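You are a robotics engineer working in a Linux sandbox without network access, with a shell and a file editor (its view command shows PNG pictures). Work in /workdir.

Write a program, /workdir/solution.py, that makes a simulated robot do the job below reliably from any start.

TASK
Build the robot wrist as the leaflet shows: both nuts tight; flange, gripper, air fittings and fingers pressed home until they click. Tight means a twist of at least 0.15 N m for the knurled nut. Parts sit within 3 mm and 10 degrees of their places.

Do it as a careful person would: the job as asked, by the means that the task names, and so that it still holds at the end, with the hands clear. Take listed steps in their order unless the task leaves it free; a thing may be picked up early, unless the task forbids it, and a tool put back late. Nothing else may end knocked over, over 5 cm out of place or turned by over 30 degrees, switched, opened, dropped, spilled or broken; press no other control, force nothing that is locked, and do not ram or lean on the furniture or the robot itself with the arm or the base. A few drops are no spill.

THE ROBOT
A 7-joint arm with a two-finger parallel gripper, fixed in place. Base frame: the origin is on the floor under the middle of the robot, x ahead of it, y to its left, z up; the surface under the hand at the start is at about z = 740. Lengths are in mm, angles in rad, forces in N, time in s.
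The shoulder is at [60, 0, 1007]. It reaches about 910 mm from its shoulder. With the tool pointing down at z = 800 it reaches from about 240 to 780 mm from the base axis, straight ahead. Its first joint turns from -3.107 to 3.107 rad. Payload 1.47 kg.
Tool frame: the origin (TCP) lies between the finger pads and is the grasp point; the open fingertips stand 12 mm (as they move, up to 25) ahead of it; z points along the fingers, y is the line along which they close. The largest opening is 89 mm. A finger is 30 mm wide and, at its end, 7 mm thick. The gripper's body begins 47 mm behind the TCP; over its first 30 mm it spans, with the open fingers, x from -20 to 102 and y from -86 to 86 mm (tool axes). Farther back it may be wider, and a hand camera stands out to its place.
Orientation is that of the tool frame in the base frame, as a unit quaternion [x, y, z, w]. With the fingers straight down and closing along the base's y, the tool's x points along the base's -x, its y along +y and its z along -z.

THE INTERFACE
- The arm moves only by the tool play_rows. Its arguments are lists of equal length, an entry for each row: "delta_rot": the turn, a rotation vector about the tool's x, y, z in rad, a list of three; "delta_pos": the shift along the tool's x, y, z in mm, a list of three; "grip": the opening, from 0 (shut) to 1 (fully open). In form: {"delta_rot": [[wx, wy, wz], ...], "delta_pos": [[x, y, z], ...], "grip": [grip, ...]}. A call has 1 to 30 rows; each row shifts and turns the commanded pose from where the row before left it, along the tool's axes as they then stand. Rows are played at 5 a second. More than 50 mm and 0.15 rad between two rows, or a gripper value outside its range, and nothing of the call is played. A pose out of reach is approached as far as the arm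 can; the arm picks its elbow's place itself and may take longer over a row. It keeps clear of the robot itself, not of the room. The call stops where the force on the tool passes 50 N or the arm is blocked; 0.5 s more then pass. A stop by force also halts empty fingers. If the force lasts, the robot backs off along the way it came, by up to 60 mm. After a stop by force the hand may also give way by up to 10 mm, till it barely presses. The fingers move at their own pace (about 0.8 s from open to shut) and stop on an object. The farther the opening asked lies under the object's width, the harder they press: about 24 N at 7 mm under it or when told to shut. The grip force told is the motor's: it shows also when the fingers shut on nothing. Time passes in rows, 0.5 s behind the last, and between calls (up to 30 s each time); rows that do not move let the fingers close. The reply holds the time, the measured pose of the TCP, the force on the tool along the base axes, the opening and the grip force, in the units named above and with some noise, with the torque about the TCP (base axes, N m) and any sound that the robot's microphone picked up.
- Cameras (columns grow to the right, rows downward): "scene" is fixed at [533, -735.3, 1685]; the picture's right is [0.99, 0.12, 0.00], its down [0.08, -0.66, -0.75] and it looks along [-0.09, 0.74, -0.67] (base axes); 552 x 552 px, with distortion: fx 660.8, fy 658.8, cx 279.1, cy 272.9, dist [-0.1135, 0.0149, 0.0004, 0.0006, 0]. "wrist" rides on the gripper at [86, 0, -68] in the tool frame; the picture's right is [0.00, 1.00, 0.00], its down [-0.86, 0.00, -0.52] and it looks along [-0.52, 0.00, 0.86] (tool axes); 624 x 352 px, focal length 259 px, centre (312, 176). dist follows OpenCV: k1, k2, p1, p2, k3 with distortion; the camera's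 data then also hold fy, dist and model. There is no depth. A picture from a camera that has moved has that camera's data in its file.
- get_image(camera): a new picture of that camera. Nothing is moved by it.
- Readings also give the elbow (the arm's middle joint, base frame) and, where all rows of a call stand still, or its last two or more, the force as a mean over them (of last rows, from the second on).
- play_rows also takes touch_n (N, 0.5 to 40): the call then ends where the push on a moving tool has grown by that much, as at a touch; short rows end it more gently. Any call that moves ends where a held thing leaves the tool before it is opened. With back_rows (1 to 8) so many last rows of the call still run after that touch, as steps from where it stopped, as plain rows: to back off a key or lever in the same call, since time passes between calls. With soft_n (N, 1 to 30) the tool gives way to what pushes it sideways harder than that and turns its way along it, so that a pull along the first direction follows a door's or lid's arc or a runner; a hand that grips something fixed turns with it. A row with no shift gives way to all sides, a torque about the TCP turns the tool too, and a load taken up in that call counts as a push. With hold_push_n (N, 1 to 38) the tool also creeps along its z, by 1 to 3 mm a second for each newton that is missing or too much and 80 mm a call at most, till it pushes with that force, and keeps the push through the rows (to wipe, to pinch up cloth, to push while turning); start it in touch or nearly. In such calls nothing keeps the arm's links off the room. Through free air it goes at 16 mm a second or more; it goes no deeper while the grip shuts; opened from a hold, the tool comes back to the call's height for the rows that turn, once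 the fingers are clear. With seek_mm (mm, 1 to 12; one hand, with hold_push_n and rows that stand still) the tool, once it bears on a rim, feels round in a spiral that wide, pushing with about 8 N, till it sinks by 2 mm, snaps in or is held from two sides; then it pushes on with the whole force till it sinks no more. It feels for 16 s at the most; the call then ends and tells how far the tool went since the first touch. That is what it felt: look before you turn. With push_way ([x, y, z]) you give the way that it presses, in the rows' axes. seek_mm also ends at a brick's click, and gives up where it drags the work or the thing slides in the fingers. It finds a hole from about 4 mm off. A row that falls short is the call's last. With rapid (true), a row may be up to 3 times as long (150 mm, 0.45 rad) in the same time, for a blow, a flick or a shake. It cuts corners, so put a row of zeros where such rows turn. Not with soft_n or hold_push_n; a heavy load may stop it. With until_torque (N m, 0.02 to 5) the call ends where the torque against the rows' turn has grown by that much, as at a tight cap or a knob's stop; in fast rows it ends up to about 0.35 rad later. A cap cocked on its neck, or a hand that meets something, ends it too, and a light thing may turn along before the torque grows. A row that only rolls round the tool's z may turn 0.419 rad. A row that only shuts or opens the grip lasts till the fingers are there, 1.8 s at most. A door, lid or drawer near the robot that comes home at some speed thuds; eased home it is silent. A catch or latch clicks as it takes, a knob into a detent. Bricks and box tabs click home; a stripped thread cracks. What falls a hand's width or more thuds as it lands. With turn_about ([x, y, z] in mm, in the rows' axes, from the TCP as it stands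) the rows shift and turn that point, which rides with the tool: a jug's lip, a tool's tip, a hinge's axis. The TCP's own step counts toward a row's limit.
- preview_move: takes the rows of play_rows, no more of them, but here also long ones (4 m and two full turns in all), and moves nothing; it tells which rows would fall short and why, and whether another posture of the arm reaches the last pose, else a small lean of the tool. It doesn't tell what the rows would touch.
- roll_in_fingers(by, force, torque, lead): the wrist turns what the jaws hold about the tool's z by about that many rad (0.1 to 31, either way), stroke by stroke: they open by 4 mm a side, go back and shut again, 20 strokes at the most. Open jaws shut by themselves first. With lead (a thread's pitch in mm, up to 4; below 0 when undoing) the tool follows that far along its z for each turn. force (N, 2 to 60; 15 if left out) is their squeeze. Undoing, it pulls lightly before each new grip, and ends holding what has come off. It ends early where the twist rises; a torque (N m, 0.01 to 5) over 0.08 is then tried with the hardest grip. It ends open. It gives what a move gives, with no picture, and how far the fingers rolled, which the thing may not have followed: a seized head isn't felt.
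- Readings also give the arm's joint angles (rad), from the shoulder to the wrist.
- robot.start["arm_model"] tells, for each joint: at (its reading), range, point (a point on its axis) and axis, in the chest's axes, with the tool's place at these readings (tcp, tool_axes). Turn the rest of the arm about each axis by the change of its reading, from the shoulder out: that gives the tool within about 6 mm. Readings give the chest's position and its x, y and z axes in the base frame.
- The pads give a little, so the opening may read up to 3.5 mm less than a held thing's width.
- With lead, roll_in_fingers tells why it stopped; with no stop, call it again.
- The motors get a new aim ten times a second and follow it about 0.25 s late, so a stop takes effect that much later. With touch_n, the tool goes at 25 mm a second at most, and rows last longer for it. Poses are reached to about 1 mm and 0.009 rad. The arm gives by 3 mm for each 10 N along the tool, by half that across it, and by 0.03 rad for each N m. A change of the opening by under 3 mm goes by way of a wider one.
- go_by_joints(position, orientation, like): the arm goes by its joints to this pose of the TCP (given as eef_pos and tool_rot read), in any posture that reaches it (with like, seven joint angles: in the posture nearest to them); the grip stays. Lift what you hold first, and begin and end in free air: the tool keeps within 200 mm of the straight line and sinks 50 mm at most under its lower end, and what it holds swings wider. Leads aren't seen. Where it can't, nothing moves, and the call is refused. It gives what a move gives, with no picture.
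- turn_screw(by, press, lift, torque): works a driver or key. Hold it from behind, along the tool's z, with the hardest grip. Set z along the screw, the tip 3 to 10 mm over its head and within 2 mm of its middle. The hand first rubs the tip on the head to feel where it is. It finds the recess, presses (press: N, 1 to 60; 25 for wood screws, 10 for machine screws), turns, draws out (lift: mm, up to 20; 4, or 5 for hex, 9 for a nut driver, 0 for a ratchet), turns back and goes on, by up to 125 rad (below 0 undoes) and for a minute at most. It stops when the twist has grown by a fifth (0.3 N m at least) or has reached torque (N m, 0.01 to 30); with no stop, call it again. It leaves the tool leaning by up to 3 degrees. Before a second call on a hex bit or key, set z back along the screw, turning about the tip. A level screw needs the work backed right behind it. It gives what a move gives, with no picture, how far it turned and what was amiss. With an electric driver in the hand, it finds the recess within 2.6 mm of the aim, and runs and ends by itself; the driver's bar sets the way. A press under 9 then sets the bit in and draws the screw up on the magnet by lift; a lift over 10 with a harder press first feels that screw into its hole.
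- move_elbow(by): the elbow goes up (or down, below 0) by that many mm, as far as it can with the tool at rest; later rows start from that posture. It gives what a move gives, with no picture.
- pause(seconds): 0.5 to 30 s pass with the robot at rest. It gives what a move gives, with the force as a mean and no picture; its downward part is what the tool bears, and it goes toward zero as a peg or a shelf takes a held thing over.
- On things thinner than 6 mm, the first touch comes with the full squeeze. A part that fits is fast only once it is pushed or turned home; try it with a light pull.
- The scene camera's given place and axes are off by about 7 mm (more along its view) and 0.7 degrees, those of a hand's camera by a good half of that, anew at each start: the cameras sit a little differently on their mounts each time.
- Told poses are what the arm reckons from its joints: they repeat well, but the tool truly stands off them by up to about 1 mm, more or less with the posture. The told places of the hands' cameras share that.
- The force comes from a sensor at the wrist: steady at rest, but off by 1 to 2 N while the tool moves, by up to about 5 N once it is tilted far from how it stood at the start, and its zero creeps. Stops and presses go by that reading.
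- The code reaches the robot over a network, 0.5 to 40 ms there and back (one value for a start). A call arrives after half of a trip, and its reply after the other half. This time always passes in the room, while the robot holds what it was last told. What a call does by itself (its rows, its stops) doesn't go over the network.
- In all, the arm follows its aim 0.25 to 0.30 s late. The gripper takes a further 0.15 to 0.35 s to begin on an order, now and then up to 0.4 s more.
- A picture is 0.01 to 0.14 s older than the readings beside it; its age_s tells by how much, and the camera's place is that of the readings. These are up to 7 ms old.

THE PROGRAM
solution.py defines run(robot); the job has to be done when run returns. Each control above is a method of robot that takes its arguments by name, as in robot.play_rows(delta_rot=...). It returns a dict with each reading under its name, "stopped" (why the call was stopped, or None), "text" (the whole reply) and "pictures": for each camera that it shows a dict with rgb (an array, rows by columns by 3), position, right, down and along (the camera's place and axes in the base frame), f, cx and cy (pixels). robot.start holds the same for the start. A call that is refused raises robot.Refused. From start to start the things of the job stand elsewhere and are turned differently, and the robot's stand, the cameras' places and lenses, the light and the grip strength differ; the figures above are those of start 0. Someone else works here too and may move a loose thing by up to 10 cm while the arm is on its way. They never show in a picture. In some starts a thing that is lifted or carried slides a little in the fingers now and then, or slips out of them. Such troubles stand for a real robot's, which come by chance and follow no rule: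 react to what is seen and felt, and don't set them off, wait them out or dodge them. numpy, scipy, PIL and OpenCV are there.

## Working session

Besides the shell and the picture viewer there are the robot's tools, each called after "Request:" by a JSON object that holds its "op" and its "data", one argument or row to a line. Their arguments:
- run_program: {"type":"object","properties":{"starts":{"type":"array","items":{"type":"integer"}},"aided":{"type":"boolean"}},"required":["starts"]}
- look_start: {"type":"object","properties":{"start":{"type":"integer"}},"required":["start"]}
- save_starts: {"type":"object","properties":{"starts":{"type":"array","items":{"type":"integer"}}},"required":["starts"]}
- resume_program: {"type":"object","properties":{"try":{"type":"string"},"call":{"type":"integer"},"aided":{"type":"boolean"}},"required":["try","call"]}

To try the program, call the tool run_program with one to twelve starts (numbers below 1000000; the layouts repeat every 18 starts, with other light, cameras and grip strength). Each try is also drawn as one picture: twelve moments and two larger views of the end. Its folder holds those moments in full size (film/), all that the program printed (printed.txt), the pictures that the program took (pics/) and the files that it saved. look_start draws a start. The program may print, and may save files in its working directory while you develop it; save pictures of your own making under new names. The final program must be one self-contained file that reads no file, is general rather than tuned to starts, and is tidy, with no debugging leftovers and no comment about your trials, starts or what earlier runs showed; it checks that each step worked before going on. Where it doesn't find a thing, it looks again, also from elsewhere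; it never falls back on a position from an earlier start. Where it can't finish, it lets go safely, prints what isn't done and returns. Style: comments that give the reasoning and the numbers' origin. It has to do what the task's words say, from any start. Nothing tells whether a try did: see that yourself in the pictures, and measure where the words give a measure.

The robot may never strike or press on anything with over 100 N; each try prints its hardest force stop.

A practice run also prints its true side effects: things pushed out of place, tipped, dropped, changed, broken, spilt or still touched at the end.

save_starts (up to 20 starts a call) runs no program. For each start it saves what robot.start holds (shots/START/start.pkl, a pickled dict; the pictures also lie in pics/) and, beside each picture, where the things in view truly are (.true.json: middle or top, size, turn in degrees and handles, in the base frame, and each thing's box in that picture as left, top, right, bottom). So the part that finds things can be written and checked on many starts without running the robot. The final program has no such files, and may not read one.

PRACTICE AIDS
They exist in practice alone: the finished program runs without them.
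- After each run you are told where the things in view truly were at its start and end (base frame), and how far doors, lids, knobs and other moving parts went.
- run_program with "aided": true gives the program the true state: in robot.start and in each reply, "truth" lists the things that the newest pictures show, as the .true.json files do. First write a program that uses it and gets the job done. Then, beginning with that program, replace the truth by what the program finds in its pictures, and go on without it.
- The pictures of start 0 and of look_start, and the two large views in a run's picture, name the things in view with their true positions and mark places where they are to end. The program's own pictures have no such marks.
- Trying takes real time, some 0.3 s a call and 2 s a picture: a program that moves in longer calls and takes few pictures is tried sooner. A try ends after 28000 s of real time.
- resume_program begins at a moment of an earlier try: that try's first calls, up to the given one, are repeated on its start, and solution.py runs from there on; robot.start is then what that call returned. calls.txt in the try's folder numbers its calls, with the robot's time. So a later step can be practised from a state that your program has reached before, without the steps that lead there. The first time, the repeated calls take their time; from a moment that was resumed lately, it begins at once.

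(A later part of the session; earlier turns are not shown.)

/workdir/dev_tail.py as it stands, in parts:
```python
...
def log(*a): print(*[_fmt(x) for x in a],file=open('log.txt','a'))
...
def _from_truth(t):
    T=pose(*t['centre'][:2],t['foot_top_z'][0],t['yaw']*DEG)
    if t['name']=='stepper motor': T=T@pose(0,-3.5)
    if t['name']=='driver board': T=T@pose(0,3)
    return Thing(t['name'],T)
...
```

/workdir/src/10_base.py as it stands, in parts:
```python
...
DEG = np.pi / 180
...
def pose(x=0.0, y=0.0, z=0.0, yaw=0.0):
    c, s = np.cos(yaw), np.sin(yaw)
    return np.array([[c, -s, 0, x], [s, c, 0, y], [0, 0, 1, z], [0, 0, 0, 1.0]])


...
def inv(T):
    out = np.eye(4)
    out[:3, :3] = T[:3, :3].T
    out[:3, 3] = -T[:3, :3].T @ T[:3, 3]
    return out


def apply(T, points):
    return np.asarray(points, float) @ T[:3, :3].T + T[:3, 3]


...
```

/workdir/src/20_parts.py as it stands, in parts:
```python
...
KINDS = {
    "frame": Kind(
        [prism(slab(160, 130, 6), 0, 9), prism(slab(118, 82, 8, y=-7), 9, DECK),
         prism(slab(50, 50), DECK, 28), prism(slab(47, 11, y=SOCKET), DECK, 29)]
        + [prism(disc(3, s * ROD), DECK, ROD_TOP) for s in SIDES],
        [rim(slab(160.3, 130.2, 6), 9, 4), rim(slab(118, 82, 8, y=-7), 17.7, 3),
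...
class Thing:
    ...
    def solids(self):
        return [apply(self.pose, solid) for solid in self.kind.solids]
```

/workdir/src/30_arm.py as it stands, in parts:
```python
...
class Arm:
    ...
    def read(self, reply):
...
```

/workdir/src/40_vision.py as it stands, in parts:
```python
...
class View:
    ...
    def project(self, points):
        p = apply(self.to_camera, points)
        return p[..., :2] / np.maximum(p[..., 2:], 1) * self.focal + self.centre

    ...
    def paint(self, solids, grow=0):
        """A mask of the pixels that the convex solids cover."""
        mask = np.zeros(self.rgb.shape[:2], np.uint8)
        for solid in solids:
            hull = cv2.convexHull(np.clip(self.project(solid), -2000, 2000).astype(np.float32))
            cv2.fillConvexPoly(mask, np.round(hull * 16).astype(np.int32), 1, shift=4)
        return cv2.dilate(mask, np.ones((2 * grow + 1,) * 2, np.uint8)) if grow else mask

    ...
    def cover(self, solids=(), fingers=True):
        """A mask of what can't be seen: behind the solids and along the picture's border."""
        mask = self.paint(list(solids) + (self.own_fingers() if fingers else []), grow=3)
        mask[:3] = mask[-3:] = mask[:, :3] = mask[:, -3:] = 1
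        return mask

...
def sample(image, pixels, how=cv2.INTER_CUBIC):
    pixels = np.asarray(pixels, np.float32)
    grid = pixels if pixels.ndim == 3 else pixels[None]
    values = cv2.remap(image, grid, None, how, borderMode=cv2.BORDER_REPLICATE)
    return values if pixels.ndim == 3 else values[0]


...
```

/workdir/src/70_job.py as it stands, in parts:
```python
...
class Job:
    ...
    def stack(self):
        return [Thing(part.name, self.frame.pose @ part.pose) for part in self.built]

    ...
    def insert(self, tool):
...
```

Request:
{"op": "run_program", "data": {
  "starts": [0,9,10,11,12,13,14,15,16,17],
  "aided": true
}}

```text
start 0: the program ran to its end; ended at 63 s after 43 calls; force stops 0; side effects: none; picture: runs/017_start0/film.png
truly, at the start (base frame, mm): wrist frame middle [440.0, 162.0, 796.0], turned 145.0 degrees; stepper motor middle [506.0, 291.0, 765.0], turned 115.0 degrees; driver board middle [326.0, 527.0, 765.0], turned -45.0 degrees; long spacer middle [475.0, 464.0, 759.0], turned -118.0 degrees; short spacer middle [214.0, 483.0, 752.0], turned -89.0 degrees; long spacer middle [181.0, 633.0, 759.0], turned -113.0 degrees; short spacer middle [605.0, 362.0, 752.0], turned -126.0 degrees; motor plate middle [639.0, 109.0, 755.0], turned -44.0 degrees; bearing plate middle [695.0, 167.0, 756.0], turned -44.0 degrees; shaft coupling middle [617.0, 321.0, 752.0], turned -38.0 degrees; output shaft middle [390.0, 629.0, 759.0], turned -24.0 degrees; ball bearing middle [373.0, 486.0, 763.0], turned -45.0 degrees; knurled nut middle [575.0, 23.0, 747.0], turned -81.0 degrees; knurled nut middle [586.0, -85.0, 747.0], turned 57.0 degrees; tool flange middle [583.0, 236.0, 749.0], turned 39.0 degrees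; gripper body middle [123.0, 347.0, 755.0], turned 160.0 degrees
truly, at the end (base frame, mm): wrist frame middle [440.0, 162.0, 796.0], turned 145.0 degrees; stepper motor middle [506.0, 291.0, 765.0], turned 115.0 degrees; driver board middle [326.0, 527.0, 765.0], turned -45.0 degrees; long spacer middle [475.0, 464.0, 759.0], turned -118.0 degrees; short spacer middle [214.0, 483.0, 752.0], turned -89.0 degrees; long spacer middle [181.0, 633.0, 759.0], turned -113.0 degrees; short spacer middle [605.0, 362.0, 752.0], turned -126.0 degrees; motor plate middle [639.0, 109.0, 755.0], turned -44.0 degrees; bearing plate middle [695.0, 167.0, 756.0], turned -44.0 degrees; shaft coupling middle [617.0, 321.0, 752.0], turned -38.0 degrees; knurled nut middle [575.0, 23.0, 747.0], turned -81.0 degrees; knurled nut middle [586.0, -85.0, 747.0], turned 57.0 degrees; tool flange middle [583.0, 236.0, 749.0], turned 39.0 degrees; gripper body middle [123.0, 347.0, 755.0], turned 160.0 degrees; gripper finger middle [281.0, 322.0, 761.0], turned -129.0 degrees; gripper finger middle [550.0, 432.0, 761.0], turned 172.0 degrees

start 9: the program ran to its end; ended at 18 s after 19 calls; force stops 0; side effects: none; picture: runs/017_start9/film.png
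truly, at the start (base frame, mm): wrist frame middle [492.0, 225.0, 796.0], turned -46.0 degrees; stepper motor middle [303.0, 239.0, 765.0], turned -176.0 degrees; driver board middle [344.0, 490.0, 765.0], turned -57.0 degrees; long spacer middle [421.0, 145.0, 759.0], turned -118.0 degrees; short spacer middle [105.0, 553.0, 752.0], turned -154.0 degrees; long spacer middle [396.0, 641.0, 759.0], turned -138.0 degrees; short spacer middle [347.0, 311.0, 752.0], turned -20.0 degrees; motor plate middle [603.0, 40.0, 755.0], turned -49.0 degrees; bearing plate middle [663.0, 93.0, 756.0], turned -49.0 degrees; shaft coupling middle [278.0, 376.0, 752.0], turned 35.0 degrees; output shaft middle [433.0, 497.0, 759.0], turned -110.0 degrees; ball bearing middle [381.0, 440.0, 763.0], turned -57.0 degrees; knurled nut middle [452.0, 107.0, 747.0], turned 6.0 degrees; knurled nut middle [805.0, 83.0, 747.0], turned -20.0 degrees; tool flange middle [666.0, 247.0, 749.0], turned -26.0 degrees; gripper body middle [146.0, 461.0, 755.0], turned 33.0 degrees
truly, at the end (base frame, mm): wrist frame middle [492.0, 225.0, 796.0], turned -46.0 degrees; stepper motor middle [303.0, 239.0, 765.0], turned -176.0 degrees; driver board middle [344.0, 490.0, 765.0], turned -57.0 degrees; long spacer middle [421.0, 145.0, 759.0], turned -118.0 degrees; short spacer middle [105.0, 553.0, 752.0], turned -154.0 degrees; long spacer middle [396.0, 641.0, 759.0], turned -138.0 degrees; short spacer middle [347.0, 311.0, 752.0], turned -20.0 degrees; motor plate middle [603.0, 40.0, 755.0], turned -49.0 degrees; shaft coupling middle [278.0, 376.0, 752.0], turned 35.0 degrees; output shaft middle [433.0, 497.0, 759.0], turned -110.0 degrees; ball bearing middle [381.0, 440.0, 763.0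], turned -57.0 degrees; knurled nut middle [452.0, 107.0, 747.0], turned 6.0 degrees; gripper body middle [146.0, 461.0, 755.0], turned 33.0 degrees; gripper finger middle [390.0, 64.0, 761.0], turned 1.0 degrees; air fitting middle [472.0, 414.0, 750.0], turned -103.0 degrees; gripper finger middle [192.0, 357.0, 761.0], turned 87.0 degrees

start 10: the program ran to its end; ended at 17 s after 19 calls; force stops 0; side effects: none; picture: runs/017_start10/film.png
truly, at the start (base frame, mm): wrist frame middle [613.0, 194.0, 796.0], turned 50.0 degrees; stepper motor middle [500.0, 244.0, 765.0], turned 36.0 degrees; driver board middle [443.0, 489.0, 765.0], turned -38.0 degrees; long spacer middle [479.0, 615.0, 759.0], turned 6.0 degrees; short spacer middle [592.0, 334.0, 752.0], turned -86.0 degrees; long spacer middle [400.0, 281.0, 759.0], turned 68.0 degrees; short spacer middle [150.0, 404.0, 752.0], turned 58.0 degrees; motor plate middle [687.0, -9.0, 755.0], turned -35.0 degrees; bearing plate middle [733.0, 56.0, 756.0], turned -35.0 degrees; shaft coupling middle [489.0, 346.0, 752.0], turned -27.0 degrees; output shaft middle [226.0, 487.0, 759.0], turned -43.0 degrees; ball bearing middle [494.0, 454.0, 763.0], turned -38.0 degrees; knurled nut middle [487.0, 89.0, 747.0], turned -139.0 degrees; knurled nut middle [772.0, -114.0, 747.0], turned 4.0 degrees; tool flange middle [606.0, -51.0, 749.0], turned 70.0 degrees; gripper body middle [356.0, 357.0, 755.0], turned -149.0 degrees
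truly, at the end (base frame, mm): wrist frame middle [613.0, 194.0, 796.0], turned 50.0 degrees; stepper motor middle [500.0, 244.0, 765.0], turned 36.0 degrees; driver board middle [443.0, 489.0, 765.0], turned -38.0 degrees; long spacer middle [479.0, 615.0, 759.0], turned 6.0 degrees; short spacer middle [592.0, 334.0, 752.0], turned -86.0 degrees; long spacer middle [400.0, 281.0, 759.0], turned 68.0 degrees; short spacer middle [150.0, 404.0, 752.0], turned 58.0 degrees; motor plate middle [687.0, -9.0, 755.0], turned -35.0 degrees; bearing plate middle [733.0, 56.0, 756.0], turned -35.0 degrees; shaft coupling middle [489.0, 346.0, 752.0], turned -27.0 degrees; output shaft middle [226.0, 487.0, 759.0], turned -43.0 degrees; ball bearing middle [494.0, 454.0, 763.0], turned -38.0 degrees; knurled nut middle [487.0, 89.0, 747.0], turned -139.0 degrees; knurled nut middle [772.0, -114.0, 747.0], turned 4.0 degrees; tool flange middle [606.0, -51.0, 749.0], turned 70.0 degrees; gripper body middle [356.0, 357.0, 755.0], turned -149.0 degrees

start 11: the program ran to its end; ended at 19 s after 19 calls; force stops 0; side effects: none; picture: runs/017_start11/film.png
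truly, at the start (base frame, mm): wrist frame middle [477.0, 165.0, 796.0], turned 150.0 degrees; stepper motor middle [237.0, 595.0, 765.0], turned 137.0 degrees; driver board middle [362.0, 506.0, 765.0], turned -44.0 degrees; long spacer middle [399.0, 331.0, 759.0], turned -147.0 degrees; short spacer middle [466.0, 424.0, 752.0], turned -61.0 degrees; long spacer middle [303.0, 233.0, 759.0], turned -5.0 degrees; short spacer middle [376.0, 235.0, 752.0], turned 47.0 degrees; motor plate middle [679.0, 85.0, 755.0], turned -49.0 degrees; bearing plate middle [739.0, 138.0, 756.0], turned -49.0 degrees; shaft coupling middle [750.0, -63.0, 752.0], turned -115.0 degrees; output shaft middle [260.0, 441.0, 759.0], turned 173.0 degrees; ball bearing middle [409.0, 465.0, 763.0], turned -44.0 degrees; knurled nut middle [622.0, 263.0, 747.0], turned 92.0 degrees; knurled nut middle [631.0, -66.0, 747.0], turned -123.0 degrees; tool flange middle [529.0, -28.0, 749.0], turned 2.0 degrees; gripper body middle [76.0, 530.0, 755.0], turned -144.0 degrees
truly, at the end (base frame, mm): wrist frame middle [477.0, 165.0, 796.0], turned 150.0 degrees; stepper motor middle [237.0, 595.0, 765.0], turned 137.0 degrees; driver board middle [362.0, 506.0, 765.0], turned -44.0 degrees; long spacer middle [399.0, 331.0, 759.0], turned -147.0 degrees; short spacer middle [466.0, 424.0, 752.0], turned -61.0 degrees; long spacer middle [303.0, 233.0, 759.0], turned -5.0 degrees; short spacer middle [376.0, 235.0, 752.0], turned 47.0 degrees; motor plate middle [679.0, 85.0, 755.0], turned -49.0 degrees; bearing plate middle [739.0, 138.0, 756.0], turned -49.0 degrees; shaft coupling middle [750.0, -63.0, 752.0], turned -115.0 degrees; output shaft middle [260.0, 441.0, 759.0], turned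 173.0 degrees; ball bearing middle [409.0, 465.0, 763.0], turned -44.0 degrees; knurled nut middle [622.0, 263.0, 747.0], turned 92.0 degrees; knurled nut middle [631.0, -66.0, 747.0], turned -123.0 degrees; tool flange middle [529.0, -28.0, 749.0], turned 2.0 degrees; gripper body middle [76.0, 530.0, 755.0], turned -144.0 degrees

start 12: the program ran to its end; ended at 18 s after 19 calls; force stops 0; side effects: none; picture: runs/017_start12/film.png
truly, at the start (base frame, mm): wrist frame middle [429.0, 323.0, 796.0], turned 158.0 degrees; stepper motor middle [527.0, 433.0, 765.0], turned 173.0 degrees; driver board middle [301.0, 587.0, 765.0], turned -50.0 degrees; long spacer middle [393.0, 178.0, 759.0], turned -39.0 degrees; short spacer middle [244.0, 474.0, 752.0], turned 34.0 degrees; long spacer middle [27.0, 609.0, 759.0], turned -44.0 degrees; short spacer middle [336.0, 418.0, 752.0], turned -97.0 degrees; motor plate middle [660.0, 263.0, 755.0], turned -40.0 degrees; bearing plate middle [712.0, 325.0, 756.0], turned -40.0 degrees; shaft coupling middle [437.0, 138.0, 752.0], turned 77.0 degrees; output shaft middle [84.0, 480.0, 759.0], turned 81.0 degrees; ball bearing middle [343.0, 542.0, 763.0], turned -50.0 degrees; knurled nut middle [534.0, 226.0, 747.0], turned 84.0 degrees; knurled nut middle [586.0, -27.0, 747.0], turned -68.0 degrees; tool flange middle [642.0, 15.0, 749.0], turned -26.0 degrees; gripper body middle [235.0, 344.0, 755.0], turned 42.0 degrees
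truly, at the end (base frame, mm): wrist frame middle [429.0, 323.0, 796.0], turned 158.0 degrees; stepper motor middle [527.0, 433.0, 765.0], turned 173.0 degrees; driver board middle [301.0, 587.0, 765.0], turned -50.0 degrees; long spacer middle [393.0, 178.0, 759.0], turned -39.0 degrees; short spacer middle [244.0, 474.0, 752.0], turned 34.0 degrees; long spacer middle [27.0, 609.0, 759.0], turned -44.0 degrees; short spacer middle [336.0, 418.0, 752.0], turned -97.0 degrees; motor plate middle [660.0, 263.0, 755.0], turned -40.0 degrees; bearing plate middle [712.0, 325.0, 756.0], turned -40.0 degrees; shaft coupling middle [437.0, 138.0, 752.0], turned 77.0 degrees; output shaft middle [84.0, 480.0, 759.0], turned 81.0 degrees; ball bearing middle [343.0, 542.0, 763.0], turned -50.0 degrees; knurled nut middle [534.0, 226.0, 747.0], turned 84.0 degrees; knurled nut middle [586.0, -27.0, 747.0], turned -68.0 degrees; tool flange middle [642.0, 15.0, 749.0], turned -26.0 degrees; gripper body middle [235.0, 344.0, 755.0], turned 42.0 degrees

start 13: the program ran to its end; ended at 19 s after 19 calls; force stops 0; side effects: none; picture: runs/017_start13/film.png
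truly, at the start (base frame, mm): wrist frame middle [477.0, 237.0, 796.0], turned -45.0 degrees; stepper motor middle [542.0, -15.0, 765.0], turned 87.0 degrees; driver board middle [363.0, 480.0, 765.0], turned -40.0 degrees; long spacer middle [339.0, 327.0, 759.0], turned -150.0 degrees; short spacer middle [413.0, 165.0, 752.0], turned -115.0 degrees; long spacer middle [275.0, 614.0, 759.0], turned -73.0 degrees; short spacer middle [308.0, 274.0, 752.0], turned 5.0 degrees; motor plate middle [606.0, 82.0, 755.0], turned -31.0 degrees; bearing plate middle [648.0, 150.0, 756.0], turned -31.0 degrees; shaft coupling middle [583.0, 282.0, 752.0], turned 165.0 degrees; output shaft middle [179.0, 317.0, 759.0], turned -157.0 degrees; ball bearing middle [413.0, 444.0, 763.0], turned -40.0 degrees; knurled nut middle [741.0, 181.0, 747.0], turned 100.0 degrees; knurled nut middle [626.0, -49.0, 747.0], turned 78.0 degrees; tool flange middle [331.0, 220.0, 749.0], turned 136.0 degrees; gripper body middle [78.0, 515.0, 755.0], turned -111.0 degrees
truly, at the end (base frame, mm): wrist frame middle [477.0, 237.0, 796.0], turned -45.0 degrees; stepper motor middle [542.0, -15.0, 765.0], turned 87.0 degrees; driver board middle [363.0, 480.0, 765.0], turned -40.0 degrees; long spacer middle [339.0, 327.0, 759.0], turned -150.0 degrees; short spacer middle [413.0, 165.0, 752.0], turned -115.0 degrees; long spacer middle [275.0, 614.0, 759.0], turned -73.0 degrees; short spacer middle [308.0, 274.0, 752.0], turned 5.0 degrees; motor plate middle [606.0, 82.0, 755.0], turned -31.0 degrees; bearing plate middle [648.0, 150.0, 756.0], turned -31.0 degrees; shaft coupling middle [583.0, 282.0, 752.0], turned 165.0 degrees; output shaft middle [179.0, 317.0, 759.0], turned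 -157.0 degrees; ball bearing middle [413.0, 444.0, 763.0], turned -40.0 degrees; knurled nut middle [741.0, 181.0, 747.0], turned 100.0 degrees; knurled nut middle [626.0, -49.0, 747.0], turned 78.0 degrees; tool flange middle [331.0, 220.0, 749.0], turned 136.0 degrees; gripper body middle [78.0, 515.0, 755.0], turned -111.0 degrees

start 14: the program ran to its end; ended at 17 s after 19 calls; force stops 0; side effects: none; picture: runs/017_start14/film.png
truly, at the start (base frame, mm): wrist frame middle [455.0, -142.0, 796.0], turned -95.0 degrees; stepper motor middle [293.0, 379.0, 765.0], turned 150.0 degrees; driver board middle [516.0, 190.0, 765.0], turned -95.0 degrees; long spacer middle [352.0, 292.0, 759.0], turned -168.0 degrees; short spacer middle [295.0, -115.0, 752.0], turned -32.0 degrees; long spacer middle [266.0, 131.0, 759.0], turned 159.0 degrees; short spacer middle [509.0, 357.0, 752.0], turned 42.0 degrees; motor plate middle [509.0, -329.0, 755.0], turned -81.0 degrees; bearing plate middle [589.0, -317.0, 756.0], turned -81.0 degrees; shaft coupling middle [511.0, 47.0, 752.0], turned 110.0 degrees; output shaft middle [583.0, 186.0, 759.0], turned -122.0 degrees; ball bearing middle [515.0, 127.0, 763.0], turned -95.0 degrees; knurled nut middle [296.0, -359.0, 747.0], turned 148.0 degrees; knurled nut middle [425.0, -328.0, 747.0], turned 85.0 degrees; tool flange middle [607.0, -39.0, 749.0], turned -105.0 degrees; gripper body middle [344.0, 199.0, 755.0], turned 103.0 degrees
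truly, at the end (base frame, mm): wrist frame middle [455.0, -142.0, 796.0], turned -95.0 degrees; stepper motor middle [293.0, 379.0, 765.0], turned 150.0 degrees; driver board middle [516.0, 190.0, 765.0], turned -95.0 degrees; long spacer middle [352.0, 292.0, 759.0], turned -168.0 degrees; short spacer middle [295.0, -115.0, 752.0], turned -32.0 degrees; long spacer middle [266.0, 131.0, 759.0], turned 159.0 degrees; short spacer middle [509.0, 357.0, 752.0], turned 42.0 degrees; motor plate middle [509.0, -329.0, 755.0], turned -81.0 degrees; bearing plate middle [589.0, -317.0, 756.0], turned -81.0 degrees; shaft coupling middle [511.0, 47.0, 752.0], turned 110.0 degrees; output shaft middle [583.0, 186.0, 759.0], turned -122.0 degrees; ball bearing middle [515.0, 127.0, 763.0], turned -95.0 degrees; knurled nut middle [296.0, -359.0, 747.0], turned 148.0 degrees; knurled nut middle [425.0, -328.0, 747.0], turned 85.0 degrees; tool flange middle [607.0, -39.0, 749.0], turned -105.0 degrees; gripper body middle [344.0, 199.0, 755.0], turned 103.0 degrees

start 15: the program ran to its end; ended at 16 s after 19 calls; force stops 0; side effects: none; picture: runs/017_start15/film.png
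truly, at the start (base frame, mm): wrist frame middle [529.0, 304.0, 796.0], turned 101.0 degrees; stepper motor middle [370.0, 597.0, 765.0], turned 92.0 degrees; driver board middle [345.0, 520.0, 765.0], turned -45.0 degrees; long spacer middle [225.0, 318.0, 759.0], turned -141.0 degrees; short spacer middle [399.0, 380.0, 752.0], turned -137.0 degrees; long spacer middle [361.0, 350.0, 759.0], turned 108.0 degrees; short spacer middle [395.0, 160.0, 752.0], turned 79.0 degrees; motor plate middle [570.0, 51.0, 755.0], turned -42.0 degrees; bearing plate middle [624.0, 111.0, 756.0], turned -42.0 degrees; shaft coupling middle [617.0, -53.0, 752.0], turned 31.0 degrees; output shaft middle [238.0, 263.0, 759.0], turned 174.0 degrees; ball bearing middle [391.0, 479.0, 763.0], turned -45.0 degrees; knurled nut middle [477.0, 126.0, 747.0], turned -81.0 degrees; knurled nut middle [433.0, 179.0, 747.0], turned 145.0 degrees; tool flange middle [385.0, 80.0, 749.0], turned 176.0 degrees; gripper body middle [294.0, 382.0, 755.0], turned 144.0 degrees
truly, at the end (base frame, mm): wrist frame middle [529.0, 304.0, 796.0], turned 101.0 degrees; stepper motor middle [370.0, 597.0, 765.0], turned 92.0 degrees; driver board middle [345.0, 520.0, 765.0], turned -45.0 degrees; long spacer middle [225.0, 318.0, 759.0], turned -141.0 degrees; short spacer middle [399.0, 380.0, 752.0], turned -137.0 degrees; long spacer middle [361.0, 350.0, 759.0], turned 108.0 degrees; short spacer middle [395.0, 160.0, 752.0], turned 79.0 degrees; motor plate middle [570.0, 51.0, 755.0], turned -42.0 degrees; shaft coupling middle [617.0, -53.0, 752.0], turned 31.0 degrees; output shaft middle [238.0, 263.0, 759.0], turned 174.0 degrees; ball bearing middle [391.0, 479.0, 763.0], turned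 -45.0 degrees; knurled nut middle [433.0, 179.0, 747.0], turned 145.0 degrees; tool flange middle [385.0, 80.0, 749.0], turned 176.0 degrees; gripper body middle [294.0, 382.0, 755.0], turned 144.0 degrees; gripper finger middle [457.0, 425.0, 761.0], turned 136.0 degrees; air fitting middle [124.0, 353.0, 750.0], turned -52.0 degrees

start 16: the program ran to its end; ended at 18 s after 19 calls; force stops 0; side effects: none; picture: runs/017_start16/film.png
truly, at the start (base frame, mm): wrist frame middle [655.0, 380.0, 796.0], turned -58.0 degrees; stepper motor middle [260.0, 605.0, 765.0], turned -55.0 degrees; driver board middle [462.0, 488.0, 765.0], turned -41.0 degrees; long spacer middle [455.0, 603.0, 759.0], turned -50.0 degrees; short spacer middle [342.0, 424.0, 752.0], turned -148.0 degrees; long spacer middle [452.0, 293.0, 759.0], turned 48.0 degrees; short spacer middle [530.0, 199.0, 752.0], turned -164.0 degrees; motor plate middle [721.0, 170.0, 755.0], turned -27.0 degrees; bearing plate middle [757.0, 241.0, 756.0], turned -27.0 degrees; shaft coupling middle [497.0, 315.0, 752.0], turned -95.0 degrees; output shaft middle [239.0, 530.0, 759.0], turned 4.0 degrees; ball bearing middle [511.0, 450.0, 763.0], turned -41.0 degrees; knurled nut middle [700.0, 19.0, 747.0], turned -68.0 degrees; knurled nut middle [885.0, 60.0, 747.0], turned 81.0 degrees; tool flange middle [560.0, 270.0, 749.0], turned -77.0 degrees; gripper body middle [232.0, 453.0, 755.0], turned 141.0 degrees
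truly, at the end (base frame, mm): wrist frame middle [655.0, 380.0, 796.0], turned -58.0 degrees; stepper motor middle [260.0, 605.0, 765.0], turned -55.0 degrees; driver board middle [462.0, 488.0, 765.0], turned -41.0 degrees; long spacer middle [455.0, 603.0, 759.0], turned -50.0 degrees; short spacer middle [342.0, 424.0, 752.0], turned -148.0 degrees; long spacer middle [452.0, 293.0, 759.0], turned 48.0 degrees; short spacer middle [530.0, 199.0, 752.0], turned -164.0 degrees; motor plate middle [721.0, 170.0, 755.0], turned -27.0 degrees; bearing plate middle [757.0, 241.0, 756.0], turned -27.0 degrees; shaft coupling middle [497.0, 315.0, 752.0], turned -95.0 degrees; output shaft middle [239.0, 530.0, 759.0], turned 4.0 degrees; ball bearing middle [511.0, 450.0, 763.0], turned -41.0 degrees; knurled nut middle [700.0, 19.0, 747.0], turned -68.0 degrees; knurled nut middle [885.0, 60.0, 747.0], turned 81.0 degrees; tool flange middle [560.0, 270.0, 749.0], turned -77.0 degrees; gripper body middle [232.0, 453.0, 755.0], turned 141.0 degrees

start 17: the program ran to its end; ended at 19 s after 19 calls; force stops 0; side effects: none; picture: runs/017_start17/film.png
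truly, at the start (base frame, mm): wrist frame middle [342.0, 233.0, 796.0], turned -66.0 degrees; stepper motor middle [194.0, 318.0, 765.0], turned 120.0 degrees; driver board middle [309.0, 542.0, 765.0], turned -47.0 degrees; long spacer middle [413.0, 557.0, 759.0], turned 0.0 degrees; short spacer middle [163.0, 422.0, 752.0], turned -168.0 degrees; long spacer middle [372.0, 414.0, 759.0], turned 125.0 degrees; short spacer middle [160.0, 361.0, 752.0], turned 31.0 degrees; motor plate middle [638.0, 192.0, 755.0], turned -83.0 degrees; bearing plate middle [717.0, 201.0, 756.0], turned -83.0 degrees; shaft coupling middle [506.0, 164.0, 752.0], turned -155.0 degrees; output shaft middle [85.0, 370.0, 759.0], turned -76.0 degrees; ball bearing middle [354.0, 499.0, 763.0], turned -47.0 degrees; knurled nut middle [496.0, 65.0, 747.0], turned 92.0 degrees; knurled nut middle [606.0, 16.0, 747.0], turned -131.0 degrees; tool flange middle [435.0, 89.0, 749.0], turned -109.0 degrees; gripper body middle [29.0, 496.0, 755.0], turned -141.0 degrees
truly, at the end (base frame, mm): wrist frame middle [342.0, 233.0, 796.0], turned -66.0 degrees; stepper motor middle [194.0, 318.0, 765.0], turned 120.0 degrees; driver board middle [309.0, 542.0, 765.0], turned -47.0 degrees; long spacer middle [413.0, 557.0, 759.0], turned 0.0 degrees; short spacer middle [163.0, 422.0, 752.0], turned -168.0 degrees; long spacer middle [372.0, 414.0, 759.0], turned 125.0 degrees; short spacer middle [160.0, 361.0, 752.0], turned 31.0 degrees; motor plate middle [638.0, 192.0, 755.0], turned -83.0 degrees; bearing plate middle [717.0, 201.0, 756.0], turned -83.0 degrees; shaft coupling middle [506.0, 164.0, 752.0], turned -155.0 degrees; output shaft middle [85.0, 370.0, 759.0], turned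 -76.0 degrees; ball bearing middle [354.0, 499.0, 763.0], turned -47.0 degrees; knurled nut middle [496.0, 65.0, 747.0], turned 92.0 degrees; knurled nut middle [606.0, 16.0, 747.0], turned -131.0 degrees; tool flange middle [435.0, 89.0, 749.0], turned -109.0 degrees; gripper body middle [29.0, 496.0, 755.0], turned -141.0 degrees
```

```bash
cd /workdir; ls -l --time-style=+%T runs/*/sweep.pkl | awk '{print $6,$7}'; cat runs/017_start0/log.txt
```

```text
11:50:12 runs/017_start0/sweep.pkl
11:49:32 runs/017_start10/sweep.pkl
11:49:54 runs/017_start11/sweep.pkl
11:49:57 runs/017_start12/sweep.pkl
11:49:36 runs/017_start13/sweep.pkl
11:49:30 runs/017_start14/sweep.pkl
11:49:31 runs/017_start15/sweep.pkl
11:49:57 runs/017_start16/sweep.pkl
11:50:10 runs/017_start17/sweep.pkl
11:49:54 runs/017_start9/sweep.pkl
over [ 0.2 -0.4  0.5]
  down [ 0.3 -0.5 -0.1]
  corrected [ 0.3  0.5 -0.5]
  on [ 0.1  0.4 -0.1]
  on [ 0.2  0.4 -0.9]
over [-0.1  0.   0.1]
  down [-0.2  0.2 -0.5]
  corrected [ 0.1 -0.7  0.4]
  on [ 0.4 -0.3 -0.2]
  on [ 0.3 -0.2 -0.5]
over [0.4 0.1 0. ]
  down [ 0.   0.1 -0.4]
  corrected [0. 0. 0.]
  on [ 0.4  0.2 -0.4]
  on [ 0.   0.1 -0.7]
over [ 0.2 -0.3 -0.1]
  down [ 0.3 -0.2 -0.3]
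  corrected [-0.6  0.5  0.2]
  on [-0.3  0.7 -0.3]
  on [-0.3  0.8 -0.4]
```

```bash
cd /workdir && cat > sw.py <<'EOF'
import glob,json,pickle,cv2,numpy as np,types
def load_src(upto='99'):
    ns={}
    exec('\n'.join(open(f).read() for f in sorted(glob.glob('/workdir/src/*.py')) if f.split('/')[-1][:2]<=upto),ns)
    return ns
def view_of(ns,png,opening=0,mount=np.zeros(6)):
    j=json.load(open(png[:-4]+'.json')); j['rgb']=cv2.imread(png)[:,:,::-1].copy()
    C=np.eye(4); C[:3,:3]=np.array([j['right'],j['down'],j['along']]).T; C[:3,3]=j['position']
    M=np.eye(4); a=np.arcsin(.5176); M[:3,:3]=np.array([[0,1,0],[-np.cos(a),0,-np.sin(a)],[-np.sin(a),0,np.cos(a)]]).T; M[:3,3]=[86,0,-68]
    return ns['View'](j,types.SimpleNamespace(tool=C@np.linalg.inv(M),opening=opening),mount)
def sweep(ns,n):
    d=f'runs/016_start{n}' if 0<n<9 else f'runs/017_start{n}'
    return [view_of(ns,f) for f in sorted(glob.glob(d+'/pics/*_wrist.png'))[1:10]]
def truth(n):
    out={}
    L=[]
    for m in (n,n+18):
        for f in glob.glob(f'shots/{m}/pics/*.true.json'): L+=json.load(open(f))['things']
    for f in glob.glob(f'runs/017_start{n}/sweep.pkl'):
        for v in pickle.load(open(f,'rb'))['views']: L+=v['truth']
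    for t in L: out[t['name'],round(t['centre'][0]),round(t['centre'][1])]=t
    return list(out.values())
EOF
python3 - <<'EOF'
from sw import *
ns=load_src('40')
V=sweep(ns,16)
cv2.imwrite('tmp/a.png',np.vstack([np.hstack([v.rgb[:,:,::-1] for v in V[i:i+3]]) for i in (0,3,6)]))
print([len(truth(n)) for n in range(18)])
print([(t['name'],t['centre'],t['size'],t['yaw'],t['tilt']) for t in truth(16)][16:])
EOF
```

```text
[16, 16, 16, 16, 16, 16, 16, 16, 16, 16, 16, 16, 17, 16, 17, 16, 16, 16]
[]
```

View /workdir/tmp/a.png

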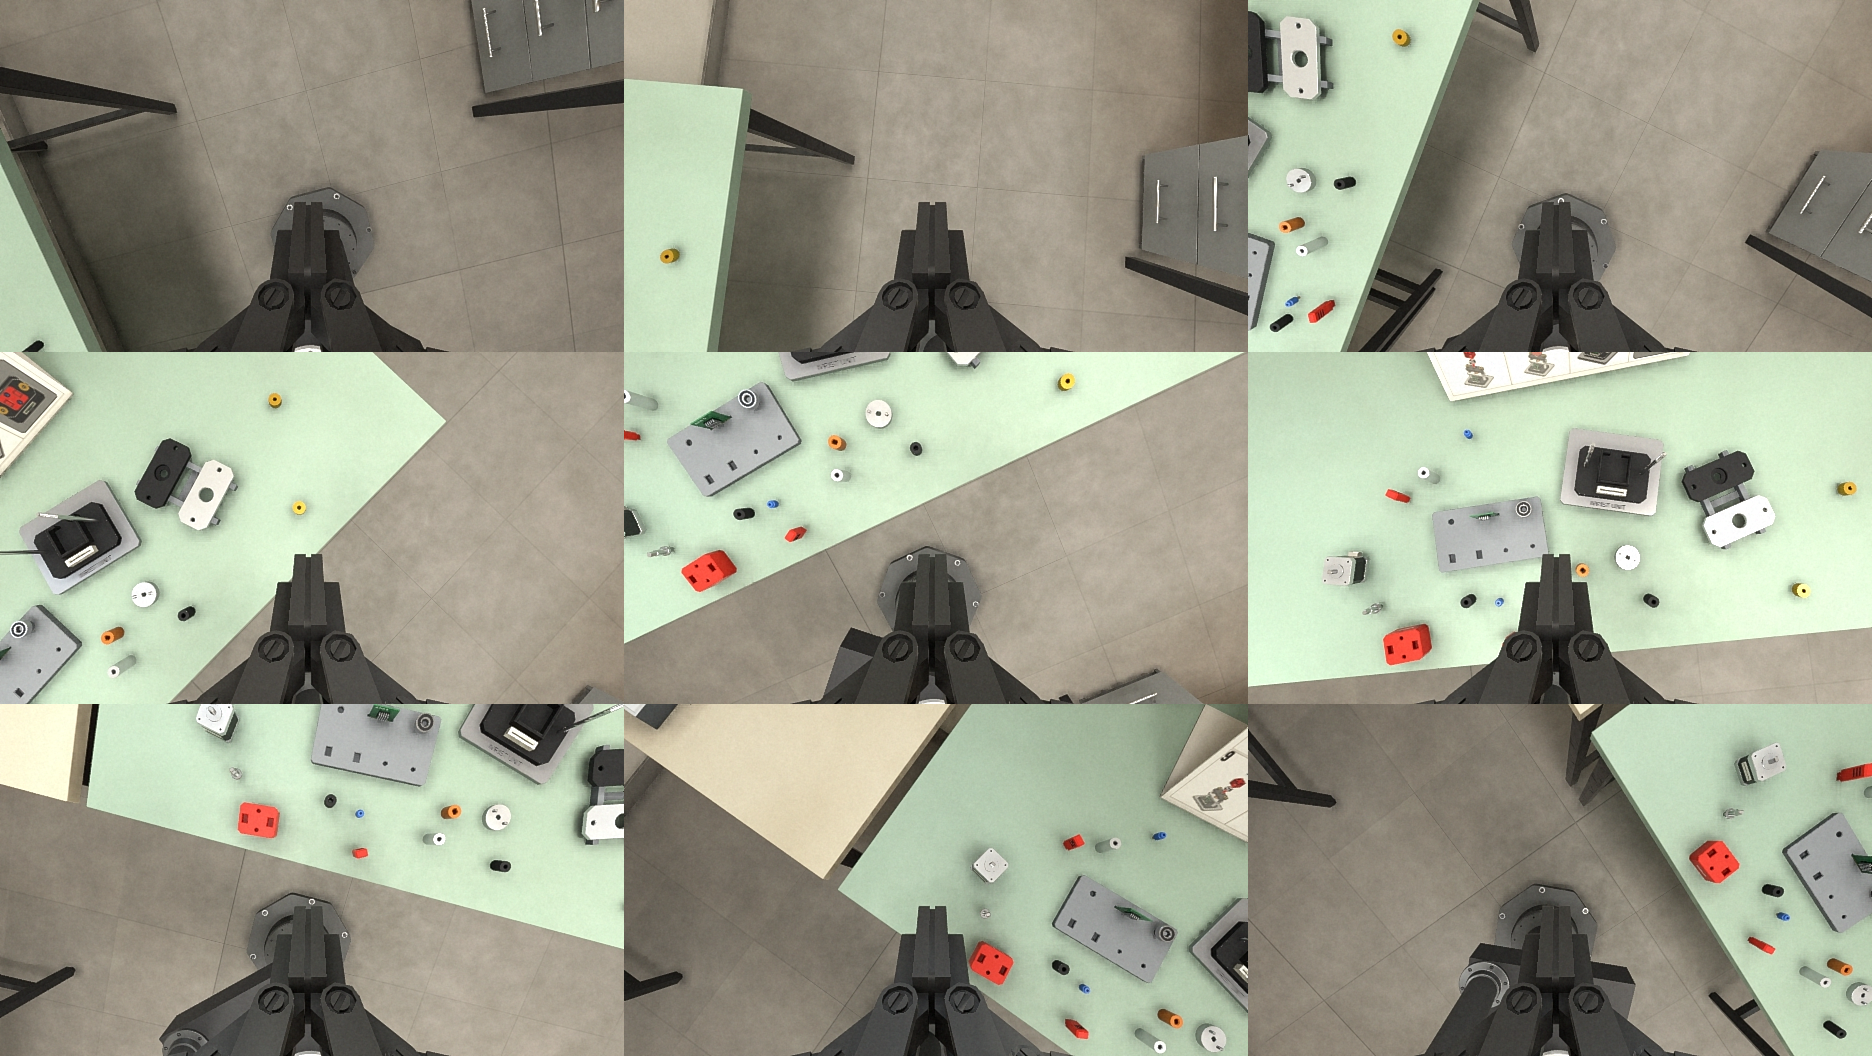

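```bash
cd /workdir && cat > tmp/col.py <<'EOF'
import sys; sys.path.insert(0,'.')
from sw import *
ns=load_src('40'); globals().update(ns)
import matplotlib; matplotlib.use('Agg'); import matplotlib.pyplot as plt
S={}; TB=[]
for n in range(18):
    V=sweep(ns,n); T=truth(n)
    for v in V:
        L=np.log(cv2.GaussianBlur(v.rgb.astype(np.float32),(0,0),.7)+12); r,g,b=cv2.split(L)
        F=cv2.merge([r-g,b-g,(r+g+b)/3]); gr=g-(r+b)/2
        m=(gr>0.08)&(g>4.3)
        if m.mean()<.04: continue
        tb=np.median(F[m],0); TB.append([n,*tb,*(F[m].std(0))]); F-=tb
        cov=v.cover()
        S.setdefault('table',[]).append(F[cv2.erode(m.astype(np.uint8),np.ones((5,5)))>0][::300])
        for t in T:
            nm=t['name'].replace('wrist ','')
            if nm not in KINDS: continue
            P=pose(*t['centre'][:2],t['foot_top_z'][0],t['yaw']*DEG)
            if apply(v.to_camera,P[:3,3])[2]<100: continue
            k=cv2.erode(v.paint(Thing(nm,P).solids()),np.ones((3,3)))&(1-cov)
            S.setdefault(nm,[]).append(F[k>0][::3 if k.sum()<2000 else 30])
        S.setdefault('blue',[]).append(F[F[...,1]>.45])
TB=np.array(TB); np.set_printoptions(precision=2,suppress=True,linewidth=150)
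print(TB[:,1:].min(0),TB[:,1:].max(0))
for k,v in S.items():
    v=np.vstack(v); print('%-15s'%k,len(v),*np.percentile(v,[10,50,90],axis=0).T)
EOF
python3 tmp/col.py 2>&1 | tail -22
```

```text
Traceback (most recent call last):
  File "/workdir/tmp/col.py", line 4, in <module>
    import matplotlib; matplotlib.use('Agg'); import matplotlib.pyplot as plt
    ^^^^^^^^^^^^^^^^^
ModuleNotFoundError: No module named 'matplotlib'
```

```bash
cd /workdir && sed -i '/matplotlib/d' tmp/col.py && python3 tmp/col.py 2>&1 | tail -22
```

```text
[-0.15 -0.15  4.97  0.01  0.01  0.08] [-0.08 -0.05  5.49  0.06  0.1   0.34]
table           39247 [-0.01 -0.    0.01] [-0.01 -0.    0.01] [-0.11  0.    0.07]
frame           28032 [0.07 0.11 0.12] [0.05 0.11 0.13] [-1.34 -0.35  0.09]
stepper motor   28563 [0.01 0.09 0.12] [0.01 0.08 0.11] [-1.11 -0.03  0.21]
driver board    6969 [-0.3   0.05  0.09] [-0.17  0.08  0.13] [-1.18 -0.6  -0.25]
long spacer     10355 [0.   0.02 0.11] [0.01 0.03 0.1 ] [-0.39 -0.2   0.15]
short spacer    7835 [-0.01  0.03  0.1 ] [-0.01  0.03  0.1 ] [-1.7  -1.13 -0.14]
motor plate     17667 [0.04 0.11 0.12] [0.04 0.09 0.11] [-0.47  0.11  0.29]
bearing plate   15022 [0.03 0.1  0.12] [0.03 0.1  0.12] [-1.46 -1.14 -0.92]
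shaft coupling  6161 [0.05 0.5  0.63] [-0.58 -0.37 -0.01] [-0.99 -0.47 -0.1 ]
output shaft    2271 [-0.    0.04  0.09] [-0.    0.04  0.08] [-0.43 -0.19 -0.  ]
ball bearing    7163 [0.06 0.1  0.12] [0.08 0.11 0.13] [-0.75 -0.41 -0.06]
knurled nut     9148 [0.01 0.2  0.34] [-0.83 -0.51 -0.01] [-0.82 -0.31  0.04]
tool flange     14954 [0.01 0.1  0.12] [0.02 0.09 0.12] [-0.27  0.1   0.32]
gripper body    30541 [0.49 1.22 1.36] [-0.12 -0.06 -0.  ] [-1.07 -0.6  -0.37]
blue            5615 [-0.33 -0.25 -0.17] [0.47 0.53 0.59] [-0.83 -0.52 -0.35]
gripper finger  514 [0.28 1.14 1.32] [-0.14 -0.07 -0.01] [-1.19 -0.76 -0.27]
```

```bash
cd /workdir && python3 - <<'EOF'
import pickle,glob
from sw import *
seen={}
for f in glob.glob('runs/015_start0/state*.pkl')+glob.glob('runs/014_start0/state*.pkl'):
    for t in pickle.load(open(f,'rb'))['reply'].get('truth',[]): seen[t['name']]=t
for k,t in seen.items(): print(k,t['size'],end='; ')
ns=load_src('40'); globals().update(ns)
# ortho of the rest, from pictures taken after the plates were gone
P=pose(667,138,752,-44*DEG); g=np.stack(np.meshgrid(np.arange(-90,90,.4),np.arange(-100,100,.4)),-1); g=np.concatenate([g,0*g[...,:1]],-1)
best=[]
for f in sorted(glob.glob('runs/01[2345]_start0/pics/*wrist.png')):
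    v=view_of(ns,f,89,np.array([-.1,.6,4.3,0,0,0])); uv=v.project(apply(P,g)); ok=((uv>0)&(uv<[624,352])).all(-1).mean()
    if ok>.55 and f>'runs/012_start0/pics/22': best.append((ok,f,sample(v.rgb,uv)[:,:,::-1]))
best.sort(key=lambda b:-b[0]); print([b[:2] for b in best[:3]])
cv2.imwrite('tmp/a.png',np.hstack([b[2] for b in best[:2]]))
EOF
```

```text
wrist frame [160.0, 130.0, 113.0]; stepper motor [42.0, 49.0, 51.0]; long spacer [18.0, 18.0, 38.0]; short spacer [18.0, 18.0, 24.0]; motor plate [114.0, 52.0, 6.0]; bearing plate [114.0, 52.0, 8.0]; output shaft [16.0, 16.0, 38.0]; ball bearing [26.0, 26.0, 8.0]; knurled nut [22.0, 22.0, 13.0]; tool flange [40.0, 40.0, 17.0]; gripper body [56.0, 46.0, 30.0]; gripper finger [13.0, 18.0, 42.0]; air fitting [12.0, 12.0, 21.0]; driver board [36.0, 8.0, 42.0]; shaft coupling [20.0, 20.0, 24.0]; [(np.float64(0.5849377777777778), 'runs/014_start0/pics/306_wrist.png')]
```

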